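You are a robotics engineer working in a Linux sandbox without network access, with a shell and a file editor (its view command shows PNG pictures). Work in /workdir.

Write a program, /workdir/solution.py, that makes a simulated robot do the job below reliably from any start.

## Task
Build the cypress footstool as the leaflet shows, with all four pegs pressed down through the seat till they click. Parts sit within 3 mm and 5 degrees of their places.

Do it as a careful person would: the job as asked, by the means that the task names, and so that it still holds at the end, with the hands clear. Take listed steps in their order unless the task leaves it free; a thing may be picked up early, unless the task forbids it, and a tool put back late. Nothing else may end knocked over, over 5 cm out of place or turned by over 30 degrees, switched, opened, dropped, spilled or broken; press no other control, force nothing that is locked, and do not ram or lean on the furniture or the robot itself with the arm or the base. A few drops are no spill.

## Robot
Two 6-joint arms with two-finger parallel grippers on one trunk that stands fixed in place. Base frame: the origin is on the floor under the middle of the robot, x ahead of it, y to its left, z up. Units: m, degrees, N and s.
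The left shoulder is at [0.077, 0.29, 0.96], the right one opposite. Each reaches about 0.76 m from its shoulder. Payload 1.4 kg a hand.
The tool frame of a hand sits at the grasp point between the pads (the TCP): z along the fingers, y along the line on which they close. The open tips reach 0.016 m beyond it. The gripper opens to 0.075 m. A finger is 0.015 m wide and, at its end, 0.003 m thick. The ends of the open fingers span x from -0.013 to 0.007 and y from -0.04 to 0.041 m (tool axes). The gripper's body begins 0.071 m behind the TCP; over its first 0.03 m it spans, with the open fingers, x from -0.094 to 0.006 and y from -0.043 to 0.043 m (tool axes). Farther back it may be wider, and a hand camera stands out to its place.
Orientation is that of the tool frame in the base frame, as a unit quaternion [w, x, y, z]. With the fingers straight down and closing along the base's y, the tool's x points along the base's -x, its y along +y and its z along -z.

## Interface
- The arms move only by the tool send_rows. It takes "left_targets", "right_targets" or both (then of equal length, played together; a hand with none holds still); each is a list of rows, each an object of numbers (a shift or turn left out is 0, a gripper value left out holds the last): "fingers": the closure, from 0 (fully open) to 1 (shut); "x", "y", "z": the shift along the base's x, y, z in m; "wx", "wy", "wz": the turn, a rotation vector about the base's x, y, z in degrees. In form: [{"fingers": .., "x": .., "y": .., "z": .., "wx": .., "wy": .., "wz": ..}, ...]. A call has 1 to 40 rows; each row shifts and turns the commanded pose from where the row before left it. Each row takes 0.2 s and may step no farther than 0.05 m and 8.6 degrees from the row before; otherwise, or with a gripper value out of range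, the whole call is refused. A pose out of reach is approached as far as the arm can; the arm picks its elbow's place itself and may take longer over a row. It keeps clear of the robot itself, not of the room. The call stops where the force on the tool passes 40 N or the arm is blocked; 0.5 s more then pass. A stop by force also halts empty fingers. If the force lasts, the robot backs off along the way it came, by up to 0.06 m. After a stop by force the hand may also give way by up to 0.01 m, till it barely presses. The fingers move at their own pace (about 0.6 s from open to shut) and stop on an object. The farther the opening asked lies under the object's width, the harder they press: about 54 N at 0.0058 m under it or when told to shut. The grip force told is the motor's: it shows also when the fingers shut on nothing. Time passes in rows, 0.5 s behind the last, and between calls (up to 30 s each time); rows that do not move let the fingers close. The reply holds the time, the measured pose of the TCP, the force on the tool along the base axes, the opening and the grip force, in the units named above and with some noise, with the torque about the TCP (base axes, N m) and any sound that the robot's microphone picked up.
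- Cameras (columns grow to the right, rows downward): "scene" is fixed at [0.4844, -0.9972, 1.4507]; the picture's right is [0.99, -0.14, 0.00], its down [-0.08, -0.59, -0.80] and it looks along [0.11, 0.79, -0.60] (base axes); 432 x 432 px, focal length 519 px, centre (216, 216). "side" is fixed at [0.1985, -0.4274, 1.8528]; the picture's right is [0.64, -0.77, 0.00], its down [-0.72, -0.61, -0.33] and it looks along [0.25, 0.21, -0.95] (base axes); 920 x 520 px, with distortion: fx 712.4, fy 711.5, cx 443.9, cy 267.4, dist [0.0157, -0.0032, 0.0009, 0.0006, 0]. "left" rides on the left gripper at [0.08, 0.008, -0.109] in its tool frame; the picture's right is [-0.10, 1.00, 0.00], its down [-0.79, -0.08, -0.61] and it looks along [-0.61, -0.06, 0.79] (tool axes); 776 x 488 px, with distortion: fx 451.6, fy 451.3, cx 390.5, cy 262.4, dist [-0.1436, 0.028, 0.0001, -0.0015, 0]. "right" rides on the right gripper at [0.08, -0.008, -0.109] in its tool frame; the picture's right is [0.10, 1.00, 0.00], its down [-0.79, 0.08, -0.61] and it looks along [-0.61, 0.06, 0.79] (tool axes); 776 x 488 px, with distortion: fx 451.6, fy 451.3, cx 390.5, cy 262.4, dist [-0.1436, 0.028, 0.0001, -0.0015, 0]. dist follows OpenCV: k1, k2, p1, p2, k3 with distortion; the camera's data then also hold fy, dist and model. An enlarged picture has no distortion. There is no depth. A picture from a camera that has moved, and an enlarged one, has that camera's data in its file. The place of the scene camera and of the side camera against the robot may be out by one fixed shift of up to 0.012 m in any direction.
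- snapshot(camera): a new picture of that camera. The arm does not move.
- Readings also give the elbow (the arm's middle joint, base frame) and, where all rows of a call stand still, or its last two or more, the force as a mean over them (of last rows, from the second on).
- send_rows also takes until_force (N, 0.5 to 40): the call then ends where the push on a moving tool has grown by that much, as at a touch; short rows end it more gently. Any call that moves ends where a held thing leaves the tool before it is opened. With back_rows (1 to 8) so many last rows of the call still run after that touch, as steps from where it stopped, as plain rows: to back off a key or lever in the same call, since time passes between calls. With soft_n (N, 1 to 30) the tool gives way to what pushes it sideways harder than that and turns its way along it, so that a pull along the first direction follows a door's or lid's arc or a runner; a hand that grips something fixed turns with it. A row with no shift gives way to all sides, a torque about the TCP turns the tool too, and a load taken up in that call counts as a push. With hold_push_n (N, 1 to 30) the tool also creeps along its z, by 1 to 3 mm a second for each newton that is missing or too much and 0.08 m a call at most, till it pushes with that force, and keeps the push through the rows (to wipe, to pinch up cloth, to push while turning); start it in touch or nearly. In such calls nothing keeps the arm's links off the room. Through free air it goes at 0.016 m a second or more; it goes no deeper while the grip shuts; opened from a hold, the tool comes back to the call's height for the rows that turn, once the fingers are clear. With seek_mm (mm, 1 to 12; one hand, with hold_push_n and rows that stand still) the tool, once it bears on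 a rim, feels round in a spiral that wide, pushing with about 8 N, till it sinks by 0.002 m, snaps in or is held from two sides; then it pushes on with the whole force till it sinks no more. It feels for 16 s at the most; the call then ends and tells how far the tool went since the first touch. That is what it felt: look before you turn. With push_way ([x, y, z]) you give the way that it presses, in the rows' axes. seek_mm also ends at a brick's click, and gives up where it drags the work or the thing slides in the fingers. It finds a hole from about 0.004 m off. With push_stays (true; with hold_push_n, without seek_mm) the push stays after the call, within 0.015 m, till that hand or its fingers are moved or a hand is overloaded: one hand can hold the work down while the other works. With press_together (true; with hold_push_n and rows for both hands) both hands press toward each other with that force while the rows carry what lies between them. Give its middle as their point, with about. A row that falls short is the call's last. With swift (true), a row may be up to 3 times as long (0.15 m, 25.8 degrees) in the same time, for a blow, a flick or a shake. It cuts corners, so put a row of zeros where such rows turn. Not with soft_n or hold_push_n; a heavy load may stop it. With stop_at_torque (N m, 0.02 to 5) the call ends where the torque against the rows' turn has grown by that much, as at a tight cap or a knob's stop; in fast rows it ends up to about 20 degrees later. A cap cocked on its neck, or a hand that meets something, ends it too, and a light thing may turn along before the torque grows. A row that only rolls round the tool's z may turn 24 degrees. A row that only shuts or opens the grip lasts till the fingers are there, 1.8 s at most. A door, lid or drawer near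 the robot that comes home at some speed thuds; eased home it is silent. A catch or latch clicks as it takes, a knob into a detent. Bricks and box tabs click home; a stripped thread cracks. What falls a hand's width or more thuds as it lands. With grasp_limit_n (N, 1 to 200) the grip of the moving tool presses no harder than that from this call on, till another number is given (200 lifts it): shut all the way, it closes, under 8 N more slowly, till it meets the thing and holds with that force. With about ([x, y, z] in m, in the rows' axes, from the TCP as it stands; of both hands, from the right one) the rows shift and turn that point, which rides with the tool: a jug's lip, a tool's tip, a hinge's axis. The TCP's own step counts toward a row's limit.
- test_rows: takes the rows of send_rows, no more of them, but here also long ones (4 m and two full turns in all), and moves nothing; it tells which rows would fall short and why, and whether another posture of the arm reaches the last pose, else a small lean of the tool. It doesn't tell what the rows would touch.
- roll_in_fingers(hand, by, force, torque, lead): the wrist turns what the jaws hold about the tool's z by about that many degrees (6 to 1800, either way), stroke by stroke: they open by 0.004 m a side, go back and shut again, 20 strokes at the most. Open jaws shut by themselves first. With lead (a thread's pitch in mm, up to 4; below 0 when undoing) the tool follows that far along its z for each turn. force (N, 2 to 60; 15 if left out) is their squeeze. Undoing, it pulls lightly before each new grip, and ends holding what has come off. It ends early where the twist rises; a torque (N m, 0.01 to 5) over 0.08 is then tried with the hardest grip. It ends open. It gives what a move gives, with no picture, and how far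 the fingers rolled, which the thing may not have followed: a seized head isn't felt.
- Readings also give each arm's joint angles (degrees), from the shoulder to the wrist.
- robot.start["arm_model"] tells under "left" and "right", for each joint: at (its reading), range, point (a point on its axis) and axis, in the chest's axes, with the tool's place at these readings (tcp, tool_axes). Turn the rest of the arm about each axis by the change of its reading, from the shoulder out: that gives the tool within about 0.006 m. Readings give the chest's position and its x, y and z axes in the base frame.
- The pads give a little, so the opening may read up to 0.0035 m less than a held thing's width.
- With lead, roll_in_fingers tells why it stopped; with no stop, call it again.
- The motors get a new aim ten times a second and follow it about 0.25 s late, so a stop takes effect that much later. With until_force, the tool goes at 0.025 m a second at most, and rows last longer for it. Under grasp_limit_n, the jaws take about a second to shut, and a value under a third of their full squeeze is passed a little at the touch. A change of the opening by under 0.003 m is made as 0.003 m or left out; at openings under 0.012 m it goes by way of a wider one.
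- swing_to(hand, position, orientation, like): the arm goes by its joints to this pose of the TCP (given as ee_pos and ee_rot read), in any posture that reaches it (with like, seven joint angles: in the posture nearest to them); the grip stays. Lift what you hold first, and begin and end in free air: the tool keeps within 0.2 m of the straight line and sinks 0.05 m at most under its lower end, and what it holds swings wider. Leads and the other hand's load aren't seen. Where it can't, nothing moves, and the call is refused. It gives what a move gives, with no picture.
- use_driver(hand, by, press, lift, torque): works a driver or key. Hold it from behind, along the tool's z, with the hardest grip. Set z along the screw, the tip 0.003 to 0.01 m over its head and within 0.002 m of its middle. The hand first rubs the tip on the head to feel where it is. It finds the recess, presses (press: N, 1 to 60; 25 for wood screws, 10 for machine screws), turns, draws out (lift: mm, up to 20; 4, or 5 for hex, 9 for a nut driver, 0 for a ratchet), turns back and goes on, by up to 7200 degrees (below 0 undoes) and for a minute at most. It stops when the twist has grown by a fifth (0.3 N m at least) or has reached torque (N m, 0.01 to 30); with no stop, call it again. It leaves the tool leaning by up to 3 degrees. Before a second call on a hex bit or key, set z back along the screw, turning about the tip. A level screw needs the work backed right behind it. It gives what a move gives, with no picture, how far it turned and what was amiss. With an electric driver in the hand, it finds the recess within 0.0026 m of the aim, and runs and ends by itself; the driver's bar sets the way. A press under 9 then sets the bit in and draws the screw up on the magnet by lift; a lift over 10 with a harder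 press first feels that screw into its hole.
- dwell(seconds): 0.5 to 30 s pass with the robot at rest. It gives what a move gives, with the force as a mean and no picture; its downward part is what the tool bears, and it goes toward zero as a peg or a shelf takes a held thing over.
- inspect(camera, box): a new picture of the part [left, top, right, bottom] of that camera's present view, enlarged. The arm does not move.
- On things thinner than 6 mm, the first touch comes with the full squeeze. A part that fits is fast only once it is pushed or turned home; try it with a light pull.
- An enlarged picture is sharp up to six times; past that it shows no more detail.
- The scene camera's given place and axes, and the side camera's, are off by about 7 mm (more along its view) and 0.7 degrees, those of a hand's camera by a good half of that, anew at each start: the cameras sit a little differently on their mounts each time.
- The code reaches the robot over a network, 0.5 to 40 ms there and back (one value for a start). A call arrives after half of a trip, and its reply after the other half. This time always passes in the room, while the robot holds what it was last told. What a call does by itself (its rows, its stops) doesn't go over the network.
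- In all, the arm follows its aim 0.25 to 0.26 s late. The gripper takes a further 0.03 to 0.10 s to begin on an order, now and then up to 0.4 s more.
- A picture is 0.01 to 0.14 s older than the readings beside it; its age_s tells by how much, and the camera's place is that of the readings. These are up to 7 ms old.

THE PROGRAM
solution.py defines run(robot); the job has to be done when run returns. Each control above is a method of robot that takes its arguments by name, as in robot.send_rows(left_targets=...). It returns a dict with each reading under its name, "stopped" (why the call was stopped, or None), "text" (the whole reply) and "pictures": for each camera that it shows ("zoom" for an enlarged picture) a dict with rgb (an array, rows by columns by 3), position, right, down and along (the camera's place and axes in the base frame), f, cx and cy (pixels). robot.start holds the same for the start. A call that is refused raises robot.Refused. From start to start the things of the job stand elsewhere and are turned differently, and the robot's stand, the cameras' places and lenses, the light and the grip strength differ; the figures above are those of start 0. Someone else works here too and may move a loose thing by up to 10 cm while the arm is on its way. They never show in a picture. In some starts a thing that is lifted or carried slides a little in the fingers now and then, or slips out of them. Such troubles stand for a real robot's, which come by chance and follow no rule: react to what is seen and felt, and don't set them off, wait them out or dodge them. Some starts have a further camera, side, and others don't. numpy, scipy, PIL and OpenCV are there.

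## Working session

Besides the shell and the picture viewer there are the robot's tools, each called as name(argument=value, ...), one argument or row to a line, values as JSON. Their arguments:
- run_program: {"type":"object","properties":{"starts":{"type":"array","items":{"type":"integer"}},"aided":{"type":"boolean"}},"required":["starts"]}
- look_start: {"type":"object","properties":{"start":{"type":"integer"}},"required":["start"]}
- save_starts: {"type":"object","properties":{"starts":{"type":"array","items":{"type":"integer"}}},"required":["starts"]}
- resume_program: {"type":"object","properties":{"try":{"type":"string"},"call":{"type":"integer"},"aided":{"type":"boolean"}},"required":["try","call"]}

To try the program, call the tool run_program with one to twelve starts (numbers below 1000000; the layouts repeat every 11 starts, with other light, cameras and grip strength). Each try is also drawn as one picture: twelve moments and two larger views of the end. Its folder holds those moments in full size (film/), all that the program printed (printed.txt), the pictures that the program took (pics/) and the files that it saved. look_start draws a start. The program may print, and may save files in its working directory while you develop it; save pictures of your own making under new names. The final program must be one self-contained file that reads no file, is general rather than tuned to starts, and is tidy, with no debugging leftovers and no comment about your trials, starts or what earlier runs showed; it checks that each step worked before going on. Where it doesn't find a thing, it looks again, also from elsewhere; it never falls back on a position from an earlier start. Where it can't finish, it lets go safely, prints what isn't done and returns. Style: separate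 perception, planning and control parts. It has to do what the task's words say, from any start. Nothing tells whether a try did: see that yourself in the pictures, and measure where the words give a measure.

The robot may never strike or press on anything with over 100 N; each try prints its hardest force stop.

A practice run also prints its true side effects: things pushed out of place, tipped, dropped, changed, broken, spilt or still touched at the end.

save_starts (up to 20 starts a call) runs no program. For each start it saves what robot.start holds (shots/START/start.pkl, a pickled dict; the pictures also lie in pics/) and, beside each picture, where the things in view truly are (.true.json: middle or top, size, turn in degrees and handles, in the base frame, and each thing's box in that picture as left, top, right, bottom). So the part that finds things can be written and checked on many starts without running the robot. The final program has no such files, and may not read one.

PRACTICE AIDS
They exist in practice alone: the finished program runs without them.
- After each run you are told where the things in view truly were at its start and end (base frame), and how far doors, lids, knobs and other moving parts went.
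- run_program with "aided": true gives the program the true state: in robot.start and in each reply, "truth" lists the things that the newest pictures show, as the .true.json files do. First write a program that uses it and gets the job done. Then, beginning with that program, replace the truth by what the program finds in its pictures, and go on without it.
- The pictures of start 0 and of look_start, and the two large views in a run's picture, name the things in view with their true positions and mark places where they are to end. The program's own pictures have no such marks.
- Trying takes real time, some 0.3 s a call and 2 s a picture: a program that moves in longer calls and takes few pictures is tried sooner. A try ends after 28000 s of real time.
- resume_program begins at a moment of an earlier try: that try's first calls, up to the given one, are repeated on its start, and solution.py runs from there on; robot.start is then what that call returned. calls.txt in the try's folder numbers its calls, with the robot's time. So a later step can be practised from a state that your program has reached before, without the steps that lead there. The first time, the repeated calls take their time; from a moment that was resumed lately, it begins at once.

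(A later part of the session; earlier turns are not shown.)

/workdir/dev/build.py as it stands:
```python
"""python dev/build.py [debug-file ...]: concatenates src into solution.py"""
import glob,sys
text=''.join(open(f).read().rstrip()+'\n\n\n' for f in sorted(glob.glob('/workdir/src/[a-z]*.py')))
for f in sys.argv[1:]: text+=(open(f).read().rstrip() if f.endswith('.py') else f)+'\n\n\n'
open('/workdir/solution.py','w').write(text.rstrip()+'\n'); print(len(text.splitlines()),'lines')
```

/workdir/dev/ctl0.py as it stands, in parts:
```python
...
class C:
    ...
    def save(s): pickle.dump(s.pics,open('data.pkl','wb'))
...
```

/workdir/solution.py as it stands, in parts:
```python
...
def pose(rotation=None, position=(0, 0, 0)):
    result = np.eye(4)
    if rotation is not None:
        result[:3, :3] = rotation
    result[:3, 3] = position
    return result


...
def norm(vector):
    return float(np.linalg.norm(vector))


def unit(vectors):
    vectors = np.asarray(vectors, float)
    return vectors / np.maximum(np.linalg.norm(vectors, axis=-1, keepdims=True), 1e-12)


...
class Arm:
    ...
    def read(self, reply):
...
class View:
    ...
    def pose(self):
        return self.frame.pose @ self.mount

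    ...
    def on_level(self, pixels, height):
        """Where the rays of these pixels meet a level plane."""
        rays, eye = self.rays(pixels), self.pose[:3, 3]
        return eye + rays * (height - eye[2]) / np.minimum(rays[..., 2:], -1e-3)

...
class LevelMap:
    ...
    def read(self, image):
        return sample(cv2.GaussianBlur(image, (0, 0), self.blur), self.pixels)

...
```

```bash
cd /workdir; grep -n '#\|"""' solution.py | grep -v "=====" | cut -c1-175 | sed -n 1,260p
```

```text
1:"""Builds the cypress footstool: two legs, the rail, the seat and four pegs."""
16:# Geometry. Poses are 4 x 4 matrices in the base frame; lengths in m, angles in degrees.
23:    """The rotation matrix about a unit axis."""
52:    """Takes points from a frame into its parent."""
57:    """The same points carried by each of several poses."""
62:    """Axis times angle, in radians."""
67:    """The shift (m) and turn (degrees) from one pose to another, along the base axes."""
77:    """How far the worst of a frame's points is from its aim; height counts less."""
112:    """The smallest rotation that takes one direction to another."""
121:    """Something whose pose a fit may change."""
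128:# The kit. A part's origin is the middle of its underside (a peg's: its middle), z is up,
129:# and x runs along the finished stool.
148:CONTACT_SHADE = 0.0007  # a standing part's lower edge shows this much above its underside
152:    """Boxes for the bulk of a thing."""
155:    fidelity = 0.0003  # how closely its outline in a picture follows the model
156:    faintest = 0.035  # the least contrast of an edge
157:    plainness = 1.0  # how much an edge counts that is seen in front of it
168:    """A wooden part: points along its sharp edges, with the two faces that meet there."""
181:    """A bevelled cylinder along z, told from its surroundings by its red."""
195:        """Points of the outline as seen from the eye, its direction there and the way to its redder side."""
209:    """Samples of one edge; across holds, for each face, the way over it to its far side."""
219:    """The edges of a board whose outline (sideways, z) is mirrored from its right half, listed upward."""
293:    """One shape from some (board, pose) pairs."""
300:# The places of the parts in the stool.
306:PEG_LOOSE = 0.0225  # how deep a peg drops into its hole by itself
313:    """A thing in the room; floor is the height of the level top on which it is known to rest, if any."""
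337:    """The nearest pose in which a shape rests on a level top."""
356:    """A board's pose, or the same turned half round, whichever is nearer to another pose."""
361:    """Whether a board is this near to a pose, either way round."""
367:# The robot. Joint angles: swing, shoulder, elbow, wrist pitch, wrist yaw, roll; all zero
368:# with the upper arm upright and forearm and tool pointing ahead.
378:JOINT_STIFFNESS = np.array([400, 360, 400, 23, 25, 38])  # N m per radian
385:    """Poses that turn about x, y or z (0, 1, 2), for an array of angles."""
396:    """The poses of the six links and of the tool."""
410:    """The joint angles for tool poses; NaN where they are too far off."""
430:    """Degrees left to the nearest end of a joint's range."""
435:    """How far hands are from the bar under the shoulders, the arms' feet and the other upper arm, which the robot keeps them off."""
444:    """How the tool shifts and turns per radian of each joint."""
451:    """The degrees by which the joints must be sent further for a point of the tool to push with a force."""
457:    """A tool rotation: fingers down, camera looking along the heading, fingers leaning that way and to its left."""
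462:    """Eight corners from two rectangles (x from, x to, y from, y to, z)."""
471:    """Points spread over the skin of some lumps."""
490:    """The fingers' roots and slides, and the gripper's body."""
504:    """The dark outline that a hand's camera sees of its own open fingers."""
506:    # Each edge: start, end (y counted from the finger's inner face), samples, and the way out of the finger.
524:    """One arm's readings, with a running estimate (a Kalman filter) of how far they lie from the truth.
527:    """
531:    MEMORY = 80.0  # degrees of joint travel over which the passing offsets are renewed
538:        self.load = self.in_hand = self.grip = self.origin = None  # what it holds, how, and where that was taken from
539:        self.failures = []  # joint readings at which a move has failed
566:        """The true poses of the links and the tool at these joint readings."""
571:        """The joint readings at which the tool truly has these poses."""
577:        """Degrees left to the end of a joint's range, or millimetres to the robot's body if these are fewer."""
592:        """The covariance of the tool's shift and turn along the base axes."""
597:        """The spread of the tool's true height at other joint readings."""
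602:        """Takes in a pose of the tool, with its covariance, that a fit found from this estimate."""
618:# Perception, first part: laying the parts' edges over pictures.
621:GLARE = 0.2  # pixels by which bright faces usually spread over their edges
623:GRAZING = 0.42  # the sine of the lowest angle from which a lying peg shows its colour
624:PEG_RED = 55  # the least redness of a peg; wood and empty holes have less
625:PALM_SHADE = 0.085  # this near to a hand, a top face need not be bright
630:    """What is known beforehand: a frame's pose in a parent (None: the base), and its covariance along the base axes."""
643:    """A covariance of shift and turn, from the spreads along the axes of a pose."""
654:    """A picture without distortion, from a camera that is mounted on a frame."""
684:        """Pixels and depths of points in the base frame."""
693:        """Where the rays of these pixels meet a level plane."""
703:        """Rules out the pixels behind a convex lump, widened by margin (m)."""
729:        """For 16 directions, how clearly the image rises that way nearby, at a third of its size."""
743:    """The edge samples of one body that one view should show, and where the picture has them."""
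750:    lengthwise: np.ndarray  # which samples would stay on their edge if the body slid along its longest side
753:    coarseness: float  # pixels within which an edge counts as met
756:    scale: float = 1.0  # pixels beyond which an error counts less and less
776:    """Where the lines from the eye (0) through the points (1) enter and leave the body's boxes."""
793:    """Predicts which of a body's edge samples the view shows, and on which side of each the picture is brighter."""
832:    """Which samples are in plain sight, on which side they have a top face, and which show both their faces."""
845:    """Reads an image at a table of pixel places."""
851:    """Looks up to reach pixels to both sides of each sample for the picture's edge."""
878:    """Adjusts the tied frames until the bodies' edges lie on those of the views."""
910:        """Brings these bodies' outline onto the view's edges, searching as far as it may be off."""
948:        """The share of the expected edge samples that lie on an edge of the picture, and the number expected."""
1002:    """How a frame's small shift and turn move and turn a point at this arm from its origin."""
1007:    """The shifts, turns and scalings of the predicted outline that meet the most edges in the picture."""
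1038:# Perception, second part: searching whole pictures.
1045:    """A view laid onto a level plane; rows run along x and columns along y."""
1062:    """Likely poses of a part that rests on the table in a given way, from the outline of its bright upper face."""
1088:    """Poses of pegs, lying or on end, that would explain the red patches of about their size."""
1114:    """The part of the table top that is known to be there."""
1120:        """About how likely a thing that falls from this height is to scatter over the near edge."""
1128:    """How many rows of some maps lie between a start and the first at which a band of columns is unseen or has a long step in colour."""
1136:    """The table reaches as far as things stand on it, and on toward the robot and some way to the sides while no edge shows."""
1154:    """A body that fills the room of the white card at the back of the table; None if no card shows."""
1179:# Perception, third part: keeping track of where everything is.
1184:PERCHED = {SEAT: [shift(z=LEG_HIGH - GROOVE_DEEP / 2)],  # how a board may have landed on the legs
1186:FRESH, RELEASED, SURVEYED, SETTLED = 0.008, 0.003, 0.0015, 0.0004  # how far off a body's place may be
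1187:MOVED = 0.02  # a body that fits only this far from its place has been moved, perhaps between two pictures
1188:PROP = 0.018  # about how high one side of a board lies if it has landed on a peg or on another board
1189:SEEN = 0.55  # the support from which a body counts as seen
1194:    """For each view of a body, the share of its edge samples that lie on the picture's edges, and their number."""
1205:        """Whether the views bear the body out together, and none of them clearly speaks against it."""
1211:    """A body that may be there, with the share of its edge samples that the pictures bear out, and their number."""
1214:    view: View  # where it was first made out
1224:    """Whether a peg at this pose would stay on the seat, and neither fall off it nor through one of its slots."""
1231:    """Poses that look much like that of a board on the table: with one side propped up, or a rail slid along its length."""
1242:    """A camera that rides on an arm, or stands fixed if arm is None."""
1259:        """Finds where a hand's camera truly sits, from its view of the open fingers."""
1269:        """The part of the picture that holds these points; None if most of them lie outside it."""
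1282:        """An empty picture with about the geometry that this part of the view will have, once enlarged."""
1289:    """Takes pictures, and fits the bodies, the tools and the cameras to them."""
1297:        self.weeded = []  # bodies that were no longer seen at their poses
1311:        """Stops looking for a body, which has become a part of another."""
1339:        """Enlarged views of some points, from the cameras off this arm that show the most of these bodies."""
1362:        """Fits all that these views show; gives, for each such body, how well they bear it out."""
1390:        """Tracks, and starts afresh with a wider range if some of the focus fit badly; gives the ones that still do."""
1409:        """Lays the bodies on one view, and keeps in the fit those that it bears out."""
1431:        """The bodies that are not where the views should show them."""
1440:        """Checks the known bodies against some views, and searches these for the others."""
1475:        """Takes back the bodies of these shapes that seemed gone only because a board had landed over them."""
1493:        """Bodies of one shape that a view may show: boards the right way up on the table, or pegs on it or on the seat."""
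1504:        """Yields the guesses from one view, fitted to all the witnesses."""
1516:        """Takes on the best finds, as far as bodies are missing; if it is choosy, only those boards that leave no doubt."""
1524:        """The variant of a find that fits the views clearly better, if there is one."""
1539:        """Whether this share of a body, around its middle, would be partly inside a known one, or it is a known peg seen in another way."""
1558:# Planning, first part: room to move, ways through it, and grips.
1561:AMPLE = 0.03  # clearances are not told apart beyond this
1562:RIGHTING = 4.0  # the cost of the grips that serve to stand a fallen board up, by way of its edge or its end
1563:LEAST_ROOM, EASY_ROOM = 4.0, 16.0  # degrees to the end of a joint's range
1567:    """How far each point is from the nearest of some (shape, pose) pairs, up to twice what is ample."""
1583:    """The same obstacles, let down to the table."""
1589:    """Points on a hand, in the tool frame, and the room that each needs."""
1613:    """The clearance of the forearm and the wrist, for each of some postures."""
1619:    """The least clearance of an arm with its tool at these poses. The fingers may touch the table."""
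1628:    """Nothing for poses that the arm reaches with ease, infinite for those that it does not reach."""
1635:    """Finds ways through the joints' space on which an arm keeps clear, and its load stays low over the bare table."""
1650:        """The corners of the way, as joint readings; None if there is none."""
1676:        """Joint readings over both ends, and in pairs, one low and one high, scattered between them."""
1695:        """The freest joint readings that lie a short, clear stretch from one end: for a hand that is under something."""
1702:        """What each straight stretch costs: its length, weighed by the harm that a slip would do on it and by its risk of being blocked."""
1715:        """How bad it would be if the load fell from these poses: it scatters with height, and may hit parts or leave the table."""
1734:        """Near the ends, no more clearance is asked for than these have."""
1748:    """The tool pose at a place from which its camera has a target a little above the picture's middle."""
1757:    """The middle of the forearm, the wrist and the TCP."""
1763:    """Joint readings at which an idle arm looks at a target, and leaves these lines of sight and these places free."""
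1779:    """Joint readings at which a hand's camera looks closely at a spot on the table; None if there are none."""
1790:    """The pose to which a hand can go straight that leaves the table the farthest below it."""
1804:    """The pose straight over a hand at which its load is well above what lies under it, as far as the arm gets there."""
1813:    """A pose from which to see a peg from above before taking it at a slant; None if the grip needs none or has none."""
1825:    tool: np.ndarray  # in the part's frame
1828:    back_off: float  # along the fingers, till they are well clear of the part
1836:    """Grips from above with the fingers' lowest corner at tip, this deep under the part's top, camera on either side."""
1885:# Planning, second part: where to build, and which hand takes what where.
1886:# A layout maps bodies to poses; a site is the pose of the finished stool.
1890:PEG_STARTED = 0.011  # how deep a peg is put into its hole before it is let go
1892:LEG_FIT, PART_FIT = (0.0014, 0.8), (0.0025, 2.0)  # m and degrees by which the second leg and other boards may be off
1894:RISE = {LEG: LIFT, RAIL: 0.082, SEAT: 0.03, PEG: 0.028}  # how far over its place a part is brought: clear even if it slides in the fingers
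1896:SKEWS = np.array([pose(turn(X, degrees)) for degrees in (0, 22, -22)])  # the pads square a lying peg that is taken askew
1897:ASKEW = 0.5  # the cost of that
1898:HAND_OVER = 1.2  # the cost of putting a thing down and taking it again
1899:JIGGLE = 0.012  # more than the rail lets a leg slide along its groove
1904:    """A part that still has to go into the stool, with the places (in the stool's frame) that would do."""
1910:        """Pairs of a place's number and a pose of the part there."""
1917:    """One arm takes a body to a goal: into the stool if place is given, else to a spot on the table."""
1932:    """One arm hooks its shut fingers into a slot of the seat and draws it over the table."""
1936:    hook: np.ndarray  # the tool in the seat's frame
1937:    pull: np.ndarray  # in the seat's frame
1947:    """One arm grips the stool by its seat and slides it through some poses."""
1960:    """One arm pushes a peg home with its shut fingers."""
1965:    tip: np.ndarray  # the point of the tool that bears on the peg
1981:    """How far out each arm, the left and the right, has to reach to some poses."""
1997:    """For each pose of a part and each grip, the cost of reaching it there, over it and lifted."""
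2017:    """The index and sum for which costs plus a slowly computed extra is least; (None, infinity) if there is none."""
2030:    """Points over the outline of a part, on the table, for each of its poses."""
2040:    """How far a part at each pose stands from the nearest of the obstacles."""
2055:        """What it costs to have a part this high and this near to the table's edge, where it would be lost if it fell."""
2059:        """The cost of holes that lie near the table's edge, or too far out for a hand to press from straight above."""
2065:        """The site that needs the fewest and easiest moves, and the legs in the order in which to place them."""
2091:        """Promising sites, with the legs' places, by a rough cost that looks at reach alone; first some that differ from each other."""
2134:        """Yields the moves that finish the stool: the steps in their order, each after those that make room."""
2157:        """A peg on end is the same from all sides: its pose, turned so that a hand takes it most easily."""
2162:        """Where a hand can put down what it holds: where it took it from, or the nearest spot on the table that is still free."""
2176:        """A slide of the stool, along its legs and then across them, to where the pegs under it can be put in: all, or else one."""
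2200:        """A slide of the seat to and fro along its grooves, so that a peg finds the hole of a leg that has stayed behind."""
2212:        """The way to press a peg home that is the most upright and loads the wrist the least."""
2237:        """The parts that these steps will have added to the stool."""
2241:        """Yields the moves that draw the seat near and clear the site, from the top down, as far as there are free spots by now."""
2255:        """Whether a body lies where some parts are to be built, or could not be taken once they are."""
2266:        """For each grip, the cost of taking a body from where it is."""
2271:        """The same for each skew of the hand that will do for this body."""
2291:        """For each grip, the cost of putting a part into the stool."""
2297:        """The best move that takes a part straight into the stool, if there is one. Holes that are hard for the other hand go first."""
2314:        """Poses on the table at which a part may be put down, and what each grip costs each arm there."""
2326:        """Moves that leave a part where a hand can take it straight into the stool, once these parts are built."""
2335:        """A move, after those that take away what lies within a gap of the room it needs; nothing unless all that is pegs."""
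2345:        """The move, if one costs less than the limit, that puts a part down on a free spot from which it can go into the stool."""
2388:        """Yields, for a seat that no hand can grip, the drags that would change this if no pegs were in the way; the easiest first."""
2403:        """Moves that drag a seat that is out of reach to where it can be gripped, after taking away the pegs in its way."""
2413:    """Poses of shut fingers in a slot of the seat, each with a way in which they can draw it."""
2430:# Planning, third part: how far the stool has come.
2433:SEAT_FIT = 0.0013  # how far the holes of the seat may be from those of the legs
2434:LENIENCY = (1.0, 1.0, 1.25, 1.5, 1.75)  # by the number of times that a board has been put in
2438:    """The upright pose near start that brings points (in its frame) nearest to their targets."""
2446:    """How far a peg's lower end is down a hole; None if it does not stand in it."""
2453:    """Where the stool is built, and what is in it so far."""
2457:        self.built = {}  # the boards that are in, with their places
2458:        self.attempts = {}  # how often each body has been put in
2459:        self.stool = None  # the four boards as one body, once they are all in
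2460:        self.pressed = set()  # the numbers of the holes whose pegs are home
2461:        self.balked = None  # the number of the hole whose peg has just failed to click
2464:        """Whether the legs for which this site was chosen have been lost from sight before one of them stood on it."""
2468:        """The stool's frame as it matters to the next part of this shape."""
2479:        """Finds which boards are in their places."""
2507:        """Which loose peg stands in which hole, by the hole's number."""
2511:        """Whether a peg that would not click stands on top of a leg that can still slide along its groove."""
2516:        """What is still to be put in, in the leaflet's order."""
2526:# Control, first part: moving an arm.
2530:PUSH_STEP, BLOCKED, HARDEST_PUSH = 5.0, 20.0, 34.0  # N
2531:HELD_UP = 0.0045  # a tool that stays this far above where it is sent rests on something
2535:    """A step did not go as planned; the job looks round and plans again."""
2539:    """A body is not where it was thought to be."""
2552:    """Poses along a finely given path, one a row, setting off and arriving gently."""
2563:    """All but the first of some tool poses, with more between them near a straight elbow, where the hand strays if it is hurried."""
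2570:    """Turns true poses of a tool into rows, and keeps the arm's readings up to date."""
2576:        """Plays tool poses, given as they will be read; origin is the last one played, if the tool was held off it."""
2603:        """Goes through these joint readings in free air."""
2618:        """Goes straight to a true pose, or through several; gives the reply."""
2627:        """Goes straight through free air, and corrects till some points of the tool are read this near to their aims.
2630:        """
2647:        """Pushes straight down with a point of the tool, a little harder each time, till it clicks or goes no further.
2650:        """
2678:        """Goes straight down till it meets this force; gives the reply."""
2683:# Control, second part: what a hand does with a part.
2686:TOUCH = 8  # N
2687:FIRST_SQUEEZE, FULL_SQUEEZE = 6, 200  # N; a hard grip would shoot away a peg that is caught by its bevel
2688:ENTRY = {LEG: 0.0, RAIL: LEG_NOTCH_DEEP, SEAT: GROOVE_DEEP, PEG: PEG_STARTED}  # how far over its place a part can first touch
2689:POISE = 0.004  # the gap under a part at the last look
2690:DRAG_LAG = 0.015  # the seat stays this far behind the aim of the fingers that draw it
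2691:OVERSHOOT = np.array([0.035, DRAG_LAG, 0])  # legs lean when the stool is slid across them; coming back stands them up
2692:SHORTFALL = {RAIL: 0.004, SEAT: 0.0025, PEG: 0.005}  # a part that stops this far above its place has met something
2696:    """Where a part lies in the hand once the pads have shut on it."""
2732:        """Takes an arm to where it sees a target and hides none of the watched points from the fixed cameras."""
2739:        """Parks the other arm clear of one that is to work at these poses, looking at the last of them."""
2744:        """Looks for some bodies with a hand's own camera, and with others too if close gives points to enlarge."""
2755:        """Travels to a true pose, or over it by as much as the arm's height may be in doubt there."""
2793:        """Holds the load a gap over a pose at which it would touch. If it touches sooner, it hangs lower than it seemed to."""
2802:        """Poises the load over the pose that entry gives, looking and correcting till it is seen there."""
2812:        """Lowers the load till it rests; gives the height that it then has over its goal."""
2820:        """Draws the fingers away. If they cannot open, they close again a little, or they would take along what they are wedged in."""
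2836:        """Sets whatever a hand holds on what lies under it, and lets go."""
2842:        """Lifts a hand away from the things, which may no longer be as they were known."""
2861:        """Puts the load into the stool, at the pose that aim gives."""
2899:        """Presses a peg home; tells whether it clicked."""
2921:        """Slides the stool over the table by its seat, which would come off the pegs if it were lifted."""
2954:# The job.
2962:    """The job cannot be finished."""
2972:        self.working = None  # the arm that is making a move
2973:        self.unsettled = True  # whether the table must be surveyed before the next step
2974:        self.last_places = []  # where things were last known to be that have gone missing
3011:        """Makes the next move; False if none is left."""
3047:        """Works out how far the stool has come, choosing its place first if it has none."""
3092:        """The boards that the one on top of them vouches for."""
3097:        """Checks that nothing has been moved since the last step."""
```

```bash
cd /workdir; grep -n "on_level\|grey_edges\|red_edges\|_edges" solution.py | head -20; sed -n 654,742p solution.py; grep -n "on_level\|grey_edges\|red_edges" dev/*.py | head
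```

```text
218:def prism_edges(half_outline, sideways, depth):
247:    edges = prism_edges(outline, Y, LEG_THICK) + [hole_edge(0, s * HOLE_SPAN / 2, LEG_HIGH, LEG_HOLE) for s in (-1, 1)]
259:    return Board([[(a, -y, z), (b, y, RAIL_HIGH)] for a, b, z in spans], prism_edges(outline, X, RAIL_THICK))
271:    edges = prism_edges(outline, X, SEAT_WIDE) + [hole_edge(*hole, SEAT_HOLE) for hole in seat_holes()]
287:    edges = prism_edges([(x, 0), (x, BLOCK_HIGH)], X, BLOCK_WIDE)
692:    def on_level(self, pixels, height):
721:    def grey_edges(self):
725:    def red_edges(self):
850:def find_edges(sighting, reach):
901:            fresh = [find_edges(s, reach * max(1.0, s.coarseness / 1.2)) for s in self.predict(views, bodies)]
1013:    maps = getattr(view, sightings[0].body.shape.channel + "_edges")
    """A picture without distortion, from a camera that is mounted on a frame."""

    def __init__(self, picture, frame, mount=None):
        self.frame, self.mount = frame, np.eye(4) if mount is None else mount
        self.f = float(picture["f"])
        self.centre = np.array([picture["cx"], picture["cy"]], float) - 0.5
        rgb = np.ascontiguousarray(picture["rgb"])
        valid = np.ones(rgb.shape[:2], np.uint8)
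        if picture.get("dist") is not None:
            rgb, valid = self._undistort(picture, rgb, valid)
        self.rgb = rgb
        self.grey = rgb.astype(np.float32).mean(2)
        self.usable = cv2.erode(valid, np.ones((7, 7), np.uint8), borderValue=0)
        self.glare = GLARE
        self.palms = []

    def _undistort(self, picture, rgb, valid):
        size, dist = np.array(rgb.shape[1::-1]), np.array(picture["dist"], float)
        lens = np.array([[self.f, 0, self.centre[0]], [0, picture["fy"], self.centre[1]], [0, 0, 1]])
        border = size // 10 if dist[0] < -0.05 else 0 * size
        self.centre = self.centre + border
        ideal = np.array([[self.f, 0, self.centre[0]], [0, self.f, self.centre[1]], [0, 0, 1]])
        maps = cv2.initUndistortRectifyMap(lens, dist, None, ideal, (size + 2 * border).tolist(), cv2.CV_32FC1)
        return cv2.remap(rgb, *maps, cv2.INTER_CUBIC, borderMode=cv2.BORDER_REPLICATE), cv2.remap(valid, *maps, cv2.INTER_NEAREST)

    @property
    def pose(self):
        return self.frame.pose @ self.mount

    def project(self, points):
        """Pixels and depths of points in the base frame."""
        local = carry(inverse(self.pose), points)
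        return local[..., :2] / np.maximum(local[..., 2:], 1e-3) * self.f + self.centre, local[..., 2]

    def rays(self, pixels):
        flat = (np.asarray(pixels, float) - self.centre) / self.f
        return unit(np.concatenate([flat, np.ones_like(flat[..., :1])], -1)) @ self.pose[:3, :3].T

    def on_level(self, pixels, height):
        """Where the rays of these pixels meet a level plane."""
        rays, eye = self.rays(pixels), self.pose[:3, 3]
        return eye + rays * (height - eye[2]) / np.minimum(rays[..., 2:], -1e-3)

    def shows(self, pixels):
        u, v = np.rint(pixels).clip(-1, 1e4).astype(int).T
        high, wide = self.usable.shape
        return (u >= 0) & (v >= 0) & (u < wide) & (v < high) & (self.usable[v.clip(0, high - 1), u.clip(0, wide - 1)] > 0)

    def cover(self, corners, margin):
        """Rules out the pixels behind a convex lump, widened by margin (m)."""
        local = carry(inverse(self.pose), corners)
        front, back = local[local[:, 2] >= 0.01], local[local[:, 2] < 0.01]
        if len(front) == 0:
            return
        cuts = [a + (b - a) * (a[2] - 0.01) / (a[2] - b[2]) for a in front for b in back]
        local = np.vstack([front] + cuts)
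        ring = np.array([(math.cos(a), math.sin(a), 0) for a in np.arange(8) * np.pi / 4]) * margin
        local = (local[:, None] + ring).reshape(-1, 3)
        pixels = (local[:, :2] / local[:, 2:] * self.f + self.centre).clip(-2e4, 2e4)
        cv2.fillConvexPoly(self.usable, cv2.convexHull(np.rint(pixels).astype(np.int32)), 0)

    @cached_property
    def red(self):
        red, green, _ = cv2.split(cv2.GaussianBlur(self.rgb.astype(np.float32), (0, 0), 0.6))
        return np.maximum(400 * (red - green) / (red + green + 25), 0)

    @cached_property
    def grey_edges(self):
        return self._edge_maps(self.grey + 25)

    @cached_property
    def red_edges(self):
        return self._edge_maps(cv2.GaussianBlur(self.red, (0, 0), 1.2) + 30)

    def _edge_maps(self, image):
        """For 16 directions, how clearly the image rises that way nearby, at a third of its size."""
        level = np.log(cv2.GaussianBlur(image, (0, 0), 1.2))
        du, dv = cv2.Sobel(level, cv2.CV_32F, 1, 0) / 8, cv2.Sobel(level, cv2.CV_32F, 0, 1) / 8
        size = np.hypot(du, dv) + 1e-6
        strength = np.clip((size - 0.01) / 0.04, 0, 1) * self.usable
        maps = []
        for angle in np.arange(16) * np.pi / 8:
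            agreement = np.clip(((du * math.cos(angle) + dv * math.sin(angle)) / size - 0.85) / 0.1, 0, 1)
            maps.append(cv2.GaussianBlur(cv2.dilate(strength * agreement, np.ones((3, 3))), (0, 0), 1.5)[1::3, 1::3])
        return np.array(maps)


@dataclass
class Sighting:
dev/meas.py:14:        P=v.on_level([[287,213],[276,229],[354,291],[368,276]],TABLE+0.02); print(P); blk=Body('block',BLOCK,upright(*P.mean(0)[:2],TABLE,heading(P[2]+P[3]-P[0]-P[1])))
```

```bash
cd /workdir; grep -n "\.rays(" solution.py; dev/ed <<'E'
sub('d_','''    def on_level(self, pixels, height):
        """Where the rays of these pixels meet a level plane."""
        rays, eye = self.rays(pixels), self.pose[:3, 3]
        return eye + rays * (height - eye[2]) / np.minimum(rays[..., 2:], -1e-3)

''','')
E
python dev/build.py; grep -n "rays" solution.py
```

```text
694:        rays, eye = self.rays(pixels), self.pose[:3, 3]
3179 lines
198:        rays = self.rims - eye
199:        flat = np.c_[rays @ first, rays @ np.cross(ahead, first)] / (rays @ ahead)[:, None]
688:    def rays(self, pixels):
2558:    """All but the first of some tool poses, with more between them near a straight elbow, where the hand strays if it is hurried."""
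```

```bash
cd /workdir; dev/ed <<'E'
sub('d_','''    def rays(self, pixels):
        flat = (np.asarray(pixels, float) - self.centre) / self.f
        return unit(np.concatenate([flat, np.ones_like(flat[..., :1])], -1)) @ self.pose[:3, :3].T

''','')
E
python dev/build.py; python - <<'E'
import re,ast,collections,builtins,importlib.util
src=open('/workdir/solution.py').read()
t=ast.parse(src)
names=collections.Counter(re.findall(r'[A-Za-z_]\w*',re.sub(r'""".*?"""|#.*?\n','\n',src,flags=re.S)))
for n in ast.walk(t):
    if isinstance(n,(ast.FunctionDef,ast.ClassDef)) and names[n.name]<2: print('unused',n.name)
    if isinstance(n,ast.Name) and isinstance(n.ctx,ast.Store) and names[n.id]<2: print('unused var',n.id,n.lineno)
    if isinstance(n,ast.Attribute) and isinstance(n.ctx,ast.Store) and names[n.attr]<2: print('unused attr',n.attr,n.lineno)
    if isinstance(n,ast.alias) and names[n.asname or n.name.split('.')[-1]]<2: print('unused import',n.name)
# undefined globals
import dis,types
ns={}
exec(compile(src,'s','exec'),ns)
def walk(c):
    for i in dis.get_instructions(c):
        if i.opname in('LOAD_GLOBAL',) and i.argval not in ns and not hasattr(builtins,i.argval): print('undefined',i.argval,c.co_name)
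    for k in c.co_consts:
        if isinstance(k,types.CodeType): walk(k)
walk(compile(src,'s','exec'))
print('ok')
E
cp -r src src_043; cp solution.py solution_043.py.bak
```

```text
3175 lines
unused grey_edges
unused red_edges
ok
```

```bash
cd /workdir/dev; export OMP_NUM_THREADS=1; head -30 t15.py; timeout 200 python t15.py 042:233 2>&1 | tail -8
```

```text
"""Survey afresh at a look: python t15.py RUN:START call [views]"""
from off import *
d=rundir(sys.argv[1]); ims=[]
for c in sys.argv[2].split(','):
  for use in sys.argv[3:] or ['iclr']:
    job,views,focus,more,kw=load_look(d,int(c)); e=job.eyes
    views=[v for v in views if (v.camera.name[0] if v.camera.arm else v.camera.name[1]) in use]
    for b in [b for b in e.bodies if b.shape in (LEG,SEAT,RAIL) and b.floor==TABLE and (b.shape is not LEG or b.pose[2,2]<0.9)]: e.bodies.remove(b)
    t=time.time(); e.take_stock(views); t=time.time()-t; sup=e.track(views)
    print(c,use,'%.0fs'%t,[NAMES[m] for m in e.missing()])
    for b in e.bodies:
        if b.shape is not PEG: print('   ',NAMES[b.shape],fp(b.pose),f_(b.middle,1000),b.floor,b in sup and '%.2f'%sup[b].share)
    ims+=[cv2.resize(drawn(v,e.bodies),None,fx=700/v.rgb.shape[1],fy=700/v.rgb.shape[1]) for v in views[:1]]
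mosaic(ims,2,'/workdir/view/m1.png',range(len(ims)))
Traceback (most recent call last):
  File "/workdir/dev/t15.py", line 4, in <module>
    for c in sys.argv[2].split(','):
             ~~~~~~~~^^^
IndexError: list index out of range
```

```bash
cd /workdir/dev; export OMP_NUM_THREADS=1; timeout 200 python t15.py 042:233 177,212 2>&1 | tail -14
```

```text
177 iclr 9s ['peg']
    leg [457.1 57.4 740.0] y105.2 t0.0 [457.2 57.4 806.0] 0.74 0.88
    leg [502.0 -106.4 740.0] y105.0 t0.0 [502.0 -106.4 806.0] 0.74 0.96
    block [433.1 251.1 740.0] y89.9 t0.0 [433.1 251.1 750.0] 0.74 0.92
    rail [611.0 -226.4 747.5] y167.5 t7.4 [612.0 -229.1 769.5] None 0.92
    seat [564.9 342.9 740.0] y135.2 t0.0 [564.9 342.9 751.0] 0.74 0.99
212 iclr 9s ['peg']
    leg [456.8 57.3 740.0] y105.3 t0.0 [456.9 57.3 806.0] 0.74 0.87
    leg [503.6 -105.1 740.0] y104.6 t0.0 [503.6 -105.1 806.0] 0.74 0.94
    block [432.9 251.0 740.0] y89.9 t0.0 [432.9 251.0 750.0] 0.74 0.93
    rail [610.7 -226.7 747.8] y167.5 t7.5 [611.6 -229.4 769.8] None 0.94
    seat [564.7 342.8 740.0] y135.2 t0.0 [564.7 342.8 751.0] 0.74 0.99
```

run_program(
  starts=[151,152,153,154,155,156,157,158,159,160,161,162],
  aided=false,
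)

```text
start 151: the program ran to its end; ended at 639 s after 460 calls; force stops 0; side effects: none; picture: runs/043_start151/film.png
truly, at the start (base frame, m): footstool leg middle [0.522, 0.123, 0.806], turned -91.0 degrees; footstool leg middle [0.496, -0.175, 0.806], turned -105.0 degrees; footstool rail middle [0.574, 0.019, 0.762], turned -168.0 degrees; footstool seat middle [0.663, 0.288, 0.751], turned -157.0 degrees; cherry peg middle [0.476, 0.226, 0.746], turned -14.0 degrees; cherry peg middle [0.318, 0.235, 0.746], turned -35.0 degrees; cherry peg middle [0.401, 0.047, 0.746], turned -136.0 degrees; cherry peg middle [0.35, 0.159, 0.746], turned -145.0 degrees
truly, at the end (base frame, m): footstool leg middle [0.419, -0.089, 0.806], turned -75.0 degrees; footstool leg middle [0.463, -0.252, 0.806], turned -75.0 degrees; footstool rail middle [0.441, -0.17, 0.845], turned -75.0 degrees; footstool seat middle [0.44, -0.171, 0.879], turned 105.0 degrees; cherry peg middle [0.374, -0.1, 0.871], turned 130.0 degrees; cherry peg middle [0.507, -0.241, 0.871], turned -91.0 degrees; cherry peg middle [0.464, -0.077, 0.871], turned 122.0 degrees; cherry peg middle [0.418, -0.264, 0.871], turned 60.0 degrees
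Looking again: the peg was not between the fingers.
Looking again: the peg could not be lined up.
The stool is built, and all four pegs have clicked home.

start 152: the program ran to its end; ended at 491 s after 373 calls; force stops 0; side effects: none; picture: runs/043_start152/film.png
truly, at the start (base frame, m): footstool leg middle [0.536, 0.069, 0.806], turned -85.0 degrees; footstool leg middle [0.39, -0.169, 0.806], turned -70.0 degrees; footstool rail middle [0.562, -0.226, 0.762], turned -68.0 degrees; footstool seat middle [0.662, 0.282, 0.751], turned -37.0 degrees; cherry peg middle [0.323, 0.106, 0.746], turned -146.0 degrees; cherry peg middle [0.425, 0.284, 0.746], turned -6.0 degrees; cherry peg middle [0.404, 0.034, 0.746], turned -62.0 degrees; cherry peg middle [0.392, -0.056, 0.746], turned -132.0 degrees
truly, at the end (base frame, m): footstool leg middle [0.448, -0.328, 0.806], turned -70.0 degrees; footstool leg middle [0.39, -0.169, 0.806], turned -70.0 degrees; footstool rail middle [0.419, -0.248, 0.845], turned 110.0 degrees; footstool seat middle [0.419, -0.249, 0.879], turned -70.0 degrees; cherry peg middle [0.433, -0.153, 0.871], turned 138.0 degrees; cherry peg middle [0.347, -0.185, 0.871], turned 81.0 degrees; cherry peg middle [0.405, -0.344, 0.871], turned -137.0 degrees; cherry peg middle [0.492, -0.313, 0.871], turned -117.0 degrees
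The stool is built, and all four pegs have clicked home.

start 153: the program ran to its end; ended at 532 s after 384 calls; force stops 0; side effects: none; picture: runs/043_start153/film.png
truly, at the start (base frame, m): footstool leg middle [0.521, 0.057, 0.806], turned -98.0 degrees; footstool leg middle [0.422, -0.211, 0.806], turned -88.0 degrees; footstool rail middle [0.588, -0.306, 0.762], turned 120.0 degrees; footstool seat middle [0.606, 0.213, 0.751], turned 170.0 degrees; cherry peg middle [0.388, 0.178, 0.746], turned 103.0 degrees; cherry peg middle [0.403, 0.287, 0.746], turned -136.0 degrees; cherry peg middle [0.312, 0.377, 0.746], turned 170.0 degrees; cherry peg middle [0.406, 0.007, 0.746], turned 15.0 degrees
truly, at the end (base frame, m): footstool leg middle [0.396, -0.118, 0.806], turned -75.0 degrees; footstool leg middle [0.441, -0.281, 0.806], turned -75.0 degrees; footstool rail middle [0.418, -0.199, 0.845], turned -74.0 degrees; footstool seat middle [0.418, -0.199, 0.879], turned 105.0 degrees; cherry peg middle [0.396, -0.293, 0.871], turned -119.0 degrees; cherry peg middle [0.351, -0.13, 0.871], turned -178.0 degrees; cherry peg middle [0.44, -0.106, 0.871], turned 120.0 degrees; cherry peg middle [0.485, -0.269, 0.871], turned -106.0 degrees
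The stool is built, and all four pegs have clicked home.

start 154: the program ran to its end; ended at 561 s after 425 calls; force stops 0; side effects: none; picture: runs/043_start154/film.png
truly, at the start (base frame, m): footstool leg middle [0.507, -0.158, 0.806], turned -99.0 degrees; footstool leg middle [0.439, -0.446, 0.806], turned -51.0 degrees; footstool rail middle [0.505, -0.261, 0.762], turned -29.0 degrees; footstool seat middle [0.512, 0.029, 0.751], turned 97.0 degrees; cherry peg middle [0.489, 0.239, 0.746], turned -110.0 degrees; cherry peg middle [0.348, -0.292, 0.746], turned 176.0 degrees; cherry peg middle [0.38, 0.189, 0.746], turned -16.0 degrees; cherry peg middle [0.313, -0.385, 0.746], turned -15.0 degrees
truly, at the end (base frame, m): footstool leg middle [0.435, -0.448, 0.806], turned -120.0 degrees; footstool leg middle [0.52, -0.301, 0.806], turned -120.0 degrees; footstool rail middle [0.477, -0.374, 0.845], turned 60.0 degrees; footstool seat middle [0.477, -0.374, 0.879], turned 60.0 degrees; cherry peg middle [0.48, -0.278, 0.871], turned 126.0 degrees; cherry peg middle [0.56, -0.324, 0.871], turned 123.0 degrees; cherry peg middle [0.395, -0.425, 0.871], turned -115.0 degrees; cherry peg middle [0.475, -0.471, 0.871], turned -120.0 degrees
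The stool is built, and all four pegs have clicked home.

start 155: the program ran to its end; ended at 615 s after 470 calls; force stops 0; side effects: none; picture: runs/043_start155/film.png
truly, at the start (base frame, m): footstool leg middle [0.555, 0.005, 0.806], turned -65.0 degrees; footstool leg middle [0.406, -0.234, 0.806], turned -65.0 degrees; footstool rail middle [0.429, -0.13, 0.762], turned -15.0 degrees; footstool seat middle [0.592, 0.203, 0.751], turned -142.0 degrees; cherry peg middle [0.315, 0.118, 0.746], turned -3.0 degrees; cherry peg middle [0.403, -0.021, 0.746], turned -53.0 degrees; cherry peg middle [0.343, -0.011, 0.746], turned 114.0 degrees; cherry peg middle [0.411, 0.032, 0.746], turned 50.0 degrees
truly, at the end (base frame, m): footstool leg middle [0.553, -0.296, 0.806], turned -15.0 degrees; footstool leg middle [0.39, -0.251, 0.806], turned -15.0 degrees; footstool rail middle [0.471, -0.274, 0.845], turned -15.0 degrees; footstool seat middle [0.471, -0.274, 0.879], turned -15.0 degrees; cherry peg middle [0.565, -0.252, 0.871], turned 120.0 degrees; cherry peg middle [0.541, -0.341, 0.871], turned -109.0 degrees; cherry peg middle [0.401, -0.207, 0.871], turned 100.0 degrees; cherry peg middle [0.378, -0.295, 0.871], turned -99.0 degrees
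Looking again: the seat slipped out of the fingers.
The stool is built, and all four pegs have clicked home.

start 156: the program ran to its end; ended at 597 s after 430 calls; force stops 0; side effects: none; picture: runs/043_start156/film.png
truly, at the start (base frame, m): footstool leg middle [0.593, 0.04, 0.806], turned -109.0 degrees; footstool leg middle [0.504, -0.146, 0.806], turned -62.0 degrees; footstool rail middle [0.586, -0.267, 0.762], turned -155.0 degrees; footstool seat middle [0.556, 0.342, 0.751], turned -45.0 degrees; cherry peg middle [0.538, 0.145, 0.746], turned 24.0 degrees; cherry peg middle [0.394, -0.002, 0.746], turned -38.0 degrees; cherry peg middle [0.453, -0.008, 0.746], turned -53.0 degrees; cherry peg middle [0.396, -0.159, 0.746], turned -46.0 degrees
truly, at the end (base frame, m): footstool leg middle [0.478, 0.083, 0.806], turned -105.0 degrees; footstool leg middle [0.435, -0.081, 0.806], turned -105.0 degrees; footstool rail middle [0.456, 0.001, 0.845], turned -105.0 degrees; footstool seat middle [0.456, 0.001, 0.879], turned -105.0 degrees; cherry peg middle [0.522, 0.071, 0.871], turned 169.0 degrees; cherry peg middle [0.39, -0.069, 0.871], turned 103.0 degrees; cherry peg middle [0.479, -0.093, 0.871], turned -75.0 degrees; cherry peg middle [0.433, 0.095, 0.871], turned -179.0 degrees
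Looking again: the peg slipped out of the fingers.
Looking again: the peg slipped out of the fingers.
The stool is built, and all four pegs have clicked home.

start 157: the program ran to its end; ended at 649 s after 451 calls; force stops 0; side effects: none; picture: runs/043_start157/film.png
truly, at the start (base frame, m): footstool leg middle [0.561, -0.024, 0.806], turned -87.0 degrees; footstool leg middle [0.398, -0.339, 0.806], turned -77.0 degrees; footstool rail middle [0.583, -0.178, 0.762], turned -25.0 degrees; footstool seat middle [0.493, 0.227, 0.751], turned 109.0 degrees; cherry peg middle [0.464, 0.042, 0.746], turned -87.0 degrees; cherry peg middle [0.387, 0.012, 0.746], turned -161.0 degrees; cherry peg middle [0.36, -0.098, 0.746], turned -13.0 degrees; cherry peg middle [0.327, 0.204, 0.746], turned -13.0 degrees
truly, at the end (base frame, m): footstool leg middle [0.498, -0.415, 0.806], turned -76.0 degrees; footstool leg middle [0.456, -0.251, 0.806], turned -76.0 degrees; footstool rail middle [0.476, -0.333, 0.845], turned -76.0 degrees; footstool seat middle [0.477, -0.333, 0.879], turned 104.0 degrees; cherry peg middle [0.542, -0.404, 0.871], turned -104.0 degrees; cherry peg middle [0.453, -0.427, 0.871], turned -119.0 degrees; cherry peg middle [0.5, -0.24, 0.871], turned 94.0 degrees; cherry peg middle [0.411, -0.262, 0.871], turned 166.0 degrees
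Looking again: the right arm was stopped: stopped in row 2 (right hand): the force on the tool changed by as much as was asked; the commanded pose now lies on the row's line, as far along as the tool got.
Looking again: the right arm was stopped: stopped in row 2 (right hand): the force on the tool changed by as much as was asked; the commanded pose now lies on the row's line, as far along as the tool got.
Looking again: the peg is not where it was expected.
The stool is built, and all four pegs have clicked home.

start 158: the program ran to its end; ended at 792 s after 540 calls; force stops 0; side effects: none; picture: runs/043_start158/film.png
truly, at the start (base frame, m): footstool leg middle [0.609, -0.03, 0.806], turned -61.0 degrees; footstool leg middle [0.461, -0.398, 0.806], turned -93.0 degrees; footstool rail middle [0.486, -0.144, 0.762], turned -160.0 degrees; footstool seat middle [0.693, 0.19, 0.751], turned -112.0 degrees; cherry peg middle [0.478, 0.222, 0.746], turned 13.0 degrees; cherry peg middle [0.524, 0.11, 0.746], turned 15.0 degrees; cherry peg middle [0.477, -0.048, 0.746], turned -76.0 degrees; cherry peg middle [0.655, -0.192, 0.746], turned 56.0 degrees
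truly, at the end (base frame, m): footstool leg middle [0.441, -0.06, 0.806], turned -90.0 degrees; footstool leg middle [0.441, -0.23, 0.806], turned -90.0 degrees; footstool rail middle [0.441, -0.145, 0.845], turned -90.0 degrees; footstool seat middle [0.44, -0.145, 0.879], turned 90.0 degrees; cherry peg middle [0.487, -0.06, 0.871], turned -91.0 degrees; cherry peg middle [0.395, -0.23, 0.871], turned -91.0 degrees; cherry peg middle [0.487, -0.23, 0.871], turned -121.0 degrees; cherry peg middle [0.394, -0.06, 0.871], turned 55.0 degrees
Looking again: the peg cannot be moved out of the way.
Looking again: the rail is not where it was expected.
Looking again: the peg was not between the fingers.
The stool is built, and all four pegs have clicked home.

start 159: the program ran to its end; ended at 547 s after 389 calls; force stops 0; side effects: none; picture: runs/043_start159/film.png
truly, at the start (base frame, m): footstool leg middle [0.559, 0.034, 0.806], turned -86.0 degrees; footstool leg middle [0.402, -0.251, 0.806], turned -67.0 degrees; footstool rail middle [0.606, -0.113, 0.762], turned 143.0 degrees; footstool seat middle [0.564, 0.271, 0.751], turned 81.0 degrees; cherry peg middle [0.471, 0.086, 0.746], turned -57.0 degrees; cherry peg middle [0.357, 0.032, 0.746], turned 174.0 degrees; cherry peg middle [0.382, 0.084, 0.746], turned -62.0 degrees; cherry peg middle [0.413, 0.304, 0.746], turned 171.0 degrees
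truly, at the end (base frame, m): footstool leg middle [0.389, -0.098, 0.806], turned -75.0 degrees; footstool leg middle [0.435, -0.261, 0.806], turned -75.0 degrees; footstool rail middle [0.412, -0.179, 0.845], turned -74.0 degrees; footstool seat middle [0.413, -0.179, 0.879], turned -75.0 degrees; cherry peg middle [0.39, -0.273, 0.871], turned -120.0 degrees; cherry peg middle [0.345, -0.11, 0.871], turned 169.0 degrees; cherry peg middle [0.479, -0.248, 0.871], turned -96.0 degrees; cherry peg middle [0.434, -0.086, 0.871], turned 90.0 degrees
The stool is built, and all four pegs have clicked home.

start 160: the program ran to its end; ended at 610 s after 480 calls; force stops 0; side effects: none; picture: runs/043_start160/film.png
truly, at the start (base frame, m): footstool leg middle [0.576, 0.153, 0.806], turned -79.0 degrees; footstool leg middle [0.576, -0.06, 0.806], turned -80.0 degrees; footstool rail middle [0.491, -0.221, 0.762], turned -167.0 degrees; footstool seat middle [0.619, 0.396, 0.751], turned 137.0 degrees; cherry peg middle [0.437, 0.272, 0.746], turned 163.0 degrees; cherry peg middle [0.356, 0.081, 0.746], turned 122.0 degrees; cherry peg middle [0.435, 0.494, 0.746], turned 144.0 degrees; cherry peg middle [0.421, 0.375, 0.746], turned -106.0 degrees
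truly, at the end (base frame, m): footstool leg middle [0.48, 0.087, 0.806], turned -105.0 degrees; footstool leg middle [0.435, -0.077, 0.806], turned -106.0 degrees; footstool rail middle [0.457, 0.005, 0.845], turned -105.0 degrees; footstool seat middle [0.457, 0.005, 0.879], turned 75.0 degrees; cherry peg middle [0.39, -0.065, 0.871], turned -150.0 degrees; cherry peg middle [0.524, 0.075, 0.871], turned 93.0 degrees; cherry peg middle [0.436, 0.099, 0.871], turned 104.0 degrees; cherry peg middle [0.479, -0.09, 0.871], turned -92.0 degrees
Looking again: the peg is not where it was.
Looking again: the peg is not where it was.
The stool is built, and all four pegs have clicked home.

start 161: the program ran to its end; ended at 593 s after 431 calls; force stops 0; side effects: none; picture: runs/043_start161/film.png
truly, at the start (base frame, m): footstool leg middle [0.54, 0.049, 0.806], turned -119.0 degrees; footstool leg middle [0.469, -0.249, 0.806], turned -91.0 degrees; footstool rail middle [0.504, -0.387, 0.762], turned -17.0 degrees; footstool seat middle [0.613, 0.226, 0.751], turned -178.0 degrees; cherry peg middle [0.315, 0.247, 0.746], turned -144.0 degrees; cherry peg middle [0.386, 0.105, 0.746], turned -38.0 degrees; cherry peg middle [0.509, -0.079, 0.746], turned 160.0 degrees; cherry peg middle [0.393, -0.021, 0.746], turned 146.0 degrees
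truly, at the end (base frame, m): footstool leg middle [0.433, -0.089, 0.806], turned -75.0 degrees; footstool leg middle [0.476, -0.253, 0.806], turned -75.0 degrees; footstool rail middle [0.454, -0.171, 0.845], turned -75.0 degrees; footstool seat middle [0.454, -0.171, 0.879], turned 105.0 degrees; cherry peg middle [0.388, -0.101, 0.871], turned -27.0 degrees; cherry peg middle [0.521, -0.241, 0.871], turned -102.0 degrees; cherry peg middle [0.432, -0.265, 0.871], turned -75.0 degrees; cherry peg middle [0.477, -0.077, 0.871], turned 91.0 degrees
Looking again: the left arm was stopped: stopped in row 4 (left hand): the force on the tool changed by as much as was asked; the commanded pose now lies on the row's line, as far along as the tool got.
The stool is built, and all four pegs have clicked home.

start 162: the program ran to its end; ended at 526 s after 375 calls; force stops 0; side effects: none; picture: runs/043_start162/film.png
truly, at the start (base frame, m): footstool leg middle [0.522, 0.123, 0.806], turned -91.0 degrees; footstool leg middle [0.496, -0.175, 0.806], turned -105.0 degrees; footstool rail middle [0.574, 0.019, 0.762], turned -168.0 degrees; footstool seat middle [0.663, 0.288, 0.751], turned -157.0 degrees; cherry peg middle [0.476, 0.226, 0.746], turned -14.0 degrees; cherry peg middle [0.318, 0.235, 0.746], turned -35.0 degrees; cherry peg middle [0.401, 0.047, 0.746], turned -136.0 degrees; cherry peg middle [0.35, 0.159, 0.746], turned -145.0 degrees
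truly, at the end (base frame, m): footstool leg middle [0.46, 0.092, 0.806], turned -90.0 degrees; footstool leg middle [0.459, -0.078, 0.806], turned -90.0 degrees; footstool rail middle [0.459, 0.007, 0.845], turned 90.0 degrees; footstool seat middle [0.459, 0.007, 0.879], turned 90.0 degrees; cherry peg middle [0.413, 0.092, 0.871], turned 72.0 degrees; cherry peg middle [0.413, -0.078, 0.871], turned 163.0 degrees; cherry peg middle [0.505, -0.078, 0.871], turned -76.0 degrees; cherry peg middle [0.505, 0.092, 0.871], turned 85.0 degrees
The stool is built, and all four pegs have clicked home.
```

```bash
cd /workdir; cmp solution.py solution_043.py.bak && echo same; cat > dev/check043.py <<'E'
import numpy as np
R={
151:([(.419,-.089,-75),(.463,-.252,-75)],(.441,-.17,-75),(.44,-.171,105),[(.374,-.1),(.507,-.241),(.464,-.077),(.418,-.264)]),
152:([(.448,-.328,-70),(.39,-.169,-70)],(.419,-.248,110),(.419,-.249,-70),[(.433,-.153),(.347,-.185),(.405,-.344),(.492,-.313)]),
153:([(.396,-.118,-75),(.441,-.281,-75)],(.418,-.199,-74),(.418,-.199,105),[(.396,-.293),(.351,-.13),(.44,-.106),(.485,-.269)]),
154:([(.435,-.448,-120),(.52,-.301,-120)],(.477,-.374,60),(.477,-.374,60),[(.48,-.278),(.56,-.324),(.395,-.425),(.475,-.471)]),
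155:([(.553,-.296,-15),(.39,-.251,-15)],(.471,-.274,-15),(.471,-.274,-15),[(.565,-.252),(.541,-.341),(.401,-.207),(.378,-.295)]),
156:([(.478,.083,-105),(.435,-.081,-105)],(.456,.001,-105),(.456,.001,-105),[(.522,.071),(.39,-.069),(.479,-.093),(.433,.095)]),
157:([(.498,-.415,-76),(.456,-.251,-76)],(.476,-.333,-76),(.477,-.333,104),[(.542,-.404),(.453,-.427),(.5,-.24),(.411,-.262)]),
158:([(.441,-.06,-90),(.441,-.23,-90)],(.441,-.145,-90),(.44,-.145,90),[(.487,-.06),(.395,-.23),(.487,-.23),(.394,-.06)]),
159:([(.389,-.098,-75),(.435,-.261,-75)],(.412,-.179,-74),(.413,-.179,-75),[(.39,-.273),(.345,-.11),(.479,-.248),(.434,-.086)]),
160:([(.48,.087,-105),(.435,-.077,-106)],(.457,.005,-105),(.457,.005,75),[(.39,-.065),(.524,.075),(.436,.099),(.479,-.09)]),
161:([(.433,-.089,-75),(.476,-.253,-75)],(.454,-.171,-75),(.454,-.171,105),[(.388,-.101),(.521,-.241),(.432,-.265),(.477,-.077)]),
162:([(.46,.092,-90),(.459,-.078,-90)],(.459,.007,90),(.459,.007,90),[(.413,.092),(.413,-.078),(.505,-.078),(.505,.092)])}
for k,(legs,rail,seat,pegs) in R.items():
    a=np.radians(seat[2]); M=np.array([[np.cos(a),np.sin(a)],[-np.sin(a),np.cos(a)]])
    loc=lambda p:np.abs(M@(np.array(p[:2])-seat[:2]))*1000
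    e=[np.linalg.norm(loc(l)-(85,0)) for l in legs]+[np.linalg.norm(loc(rail))]+[np.linalg.norm(loc(p)-(85,46)) for p in pegs]
    t=[abs((p[2]-seat[2]+90)%180-90) for p in legs+[rail]]
    print(k,'worst mm %.1f'%max(e),'worst deg',max(t))
E
python dev/check043.py; cat dev/ends.py | head -20; cd /workdir; python dev/ends.py $(ls runs | grep ^043)
```

```text
same
151 worst mm 1.6 worst deg 0
152 worst mm 1.0 worst deg 0
153 worst mm 1.3 worst deg 1
154 worst mm 0.9 worst deg 0
155 worst mm 1.8 worst deg 0
156 worst mm 1.0 worst deg 0
157 worst mm 1.2 worst deg 0
158 worst mm 1.0 worst deg 0
159 worst mm 2.3 worst deg 1
160 worst mm 1.4 worst deg 1
161 worst mm 1.0 worst deg 0
162 worst mm 1.0 worst deg 0
import sys
from PIL import Image
ims=[Image.open(f'/workdir/runs/{a}/film.png').convert('RGB').crop((0,600,1280,1000)) for a in sys.argv[1:]]
o=Image.new('RGB',(1280,400*len(ims)))
for k,i in enumerate(ims): o.paste(i,(0,400*k))
o.save('/workdir/view/m1.png')
```

View /workdir/view/m1.png

```text
read_image /workdir/view/m1.png failed: ret.returncode=1, ret.stderr=b'convert: the picture is 1280x4800 pixels; each side may be at most 4096\n'
```

```bash
cd /workdir; python - <<'E'
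from PIL import Image, ImageDraw
import glob
ds=sorted(glob.glob('runs/043_start*'))
o=Image.new('RGB',(3*660,4*412))
for k,d in enumerate(ds):
    im=Image.open(d+'/film.png').convert('RGB')
    if k==0: print(im.size)
    im=im.crop((0,600,1280,1000)).resize((660,206))
    o.paste(im,((k%3)*660,(k//3)*206)); ImageDraw.Draw(o).text(((k%3)*660+4,(k//3)*206+190),d[-3:],fill='yellow')
o.crop((0,0,1980,824)).save('view/m1.png')
E
ls runs/043_start155/film; grep -i "force\|hardest" runs/043_start15[57]/printed.txt | head
```

```text
(1280, 1000)
00_0s.png
01_49s.png
02_72s.png
03_97s.png
04_128s.png
05_167s.png
06_215s.png
07_263s.png
08_339s.png
09_420s.png
10_523s.png
11_615s.png
runs/043_start157/printed.txt:Looking again: the right arm was stopped: stopped in row 2 (right hand): the force on the tool changed by as much as was asked; the commanded pose now lies on the row's line, as far along as the tool got.
runs/043_start157/printed.txt:Looking again: the right arm was stopped: stopped in row 2 (right hand): the force on the tool changed by as much as was asked; the commanded pose now lies on the row's line, as far along as the tool got.
```

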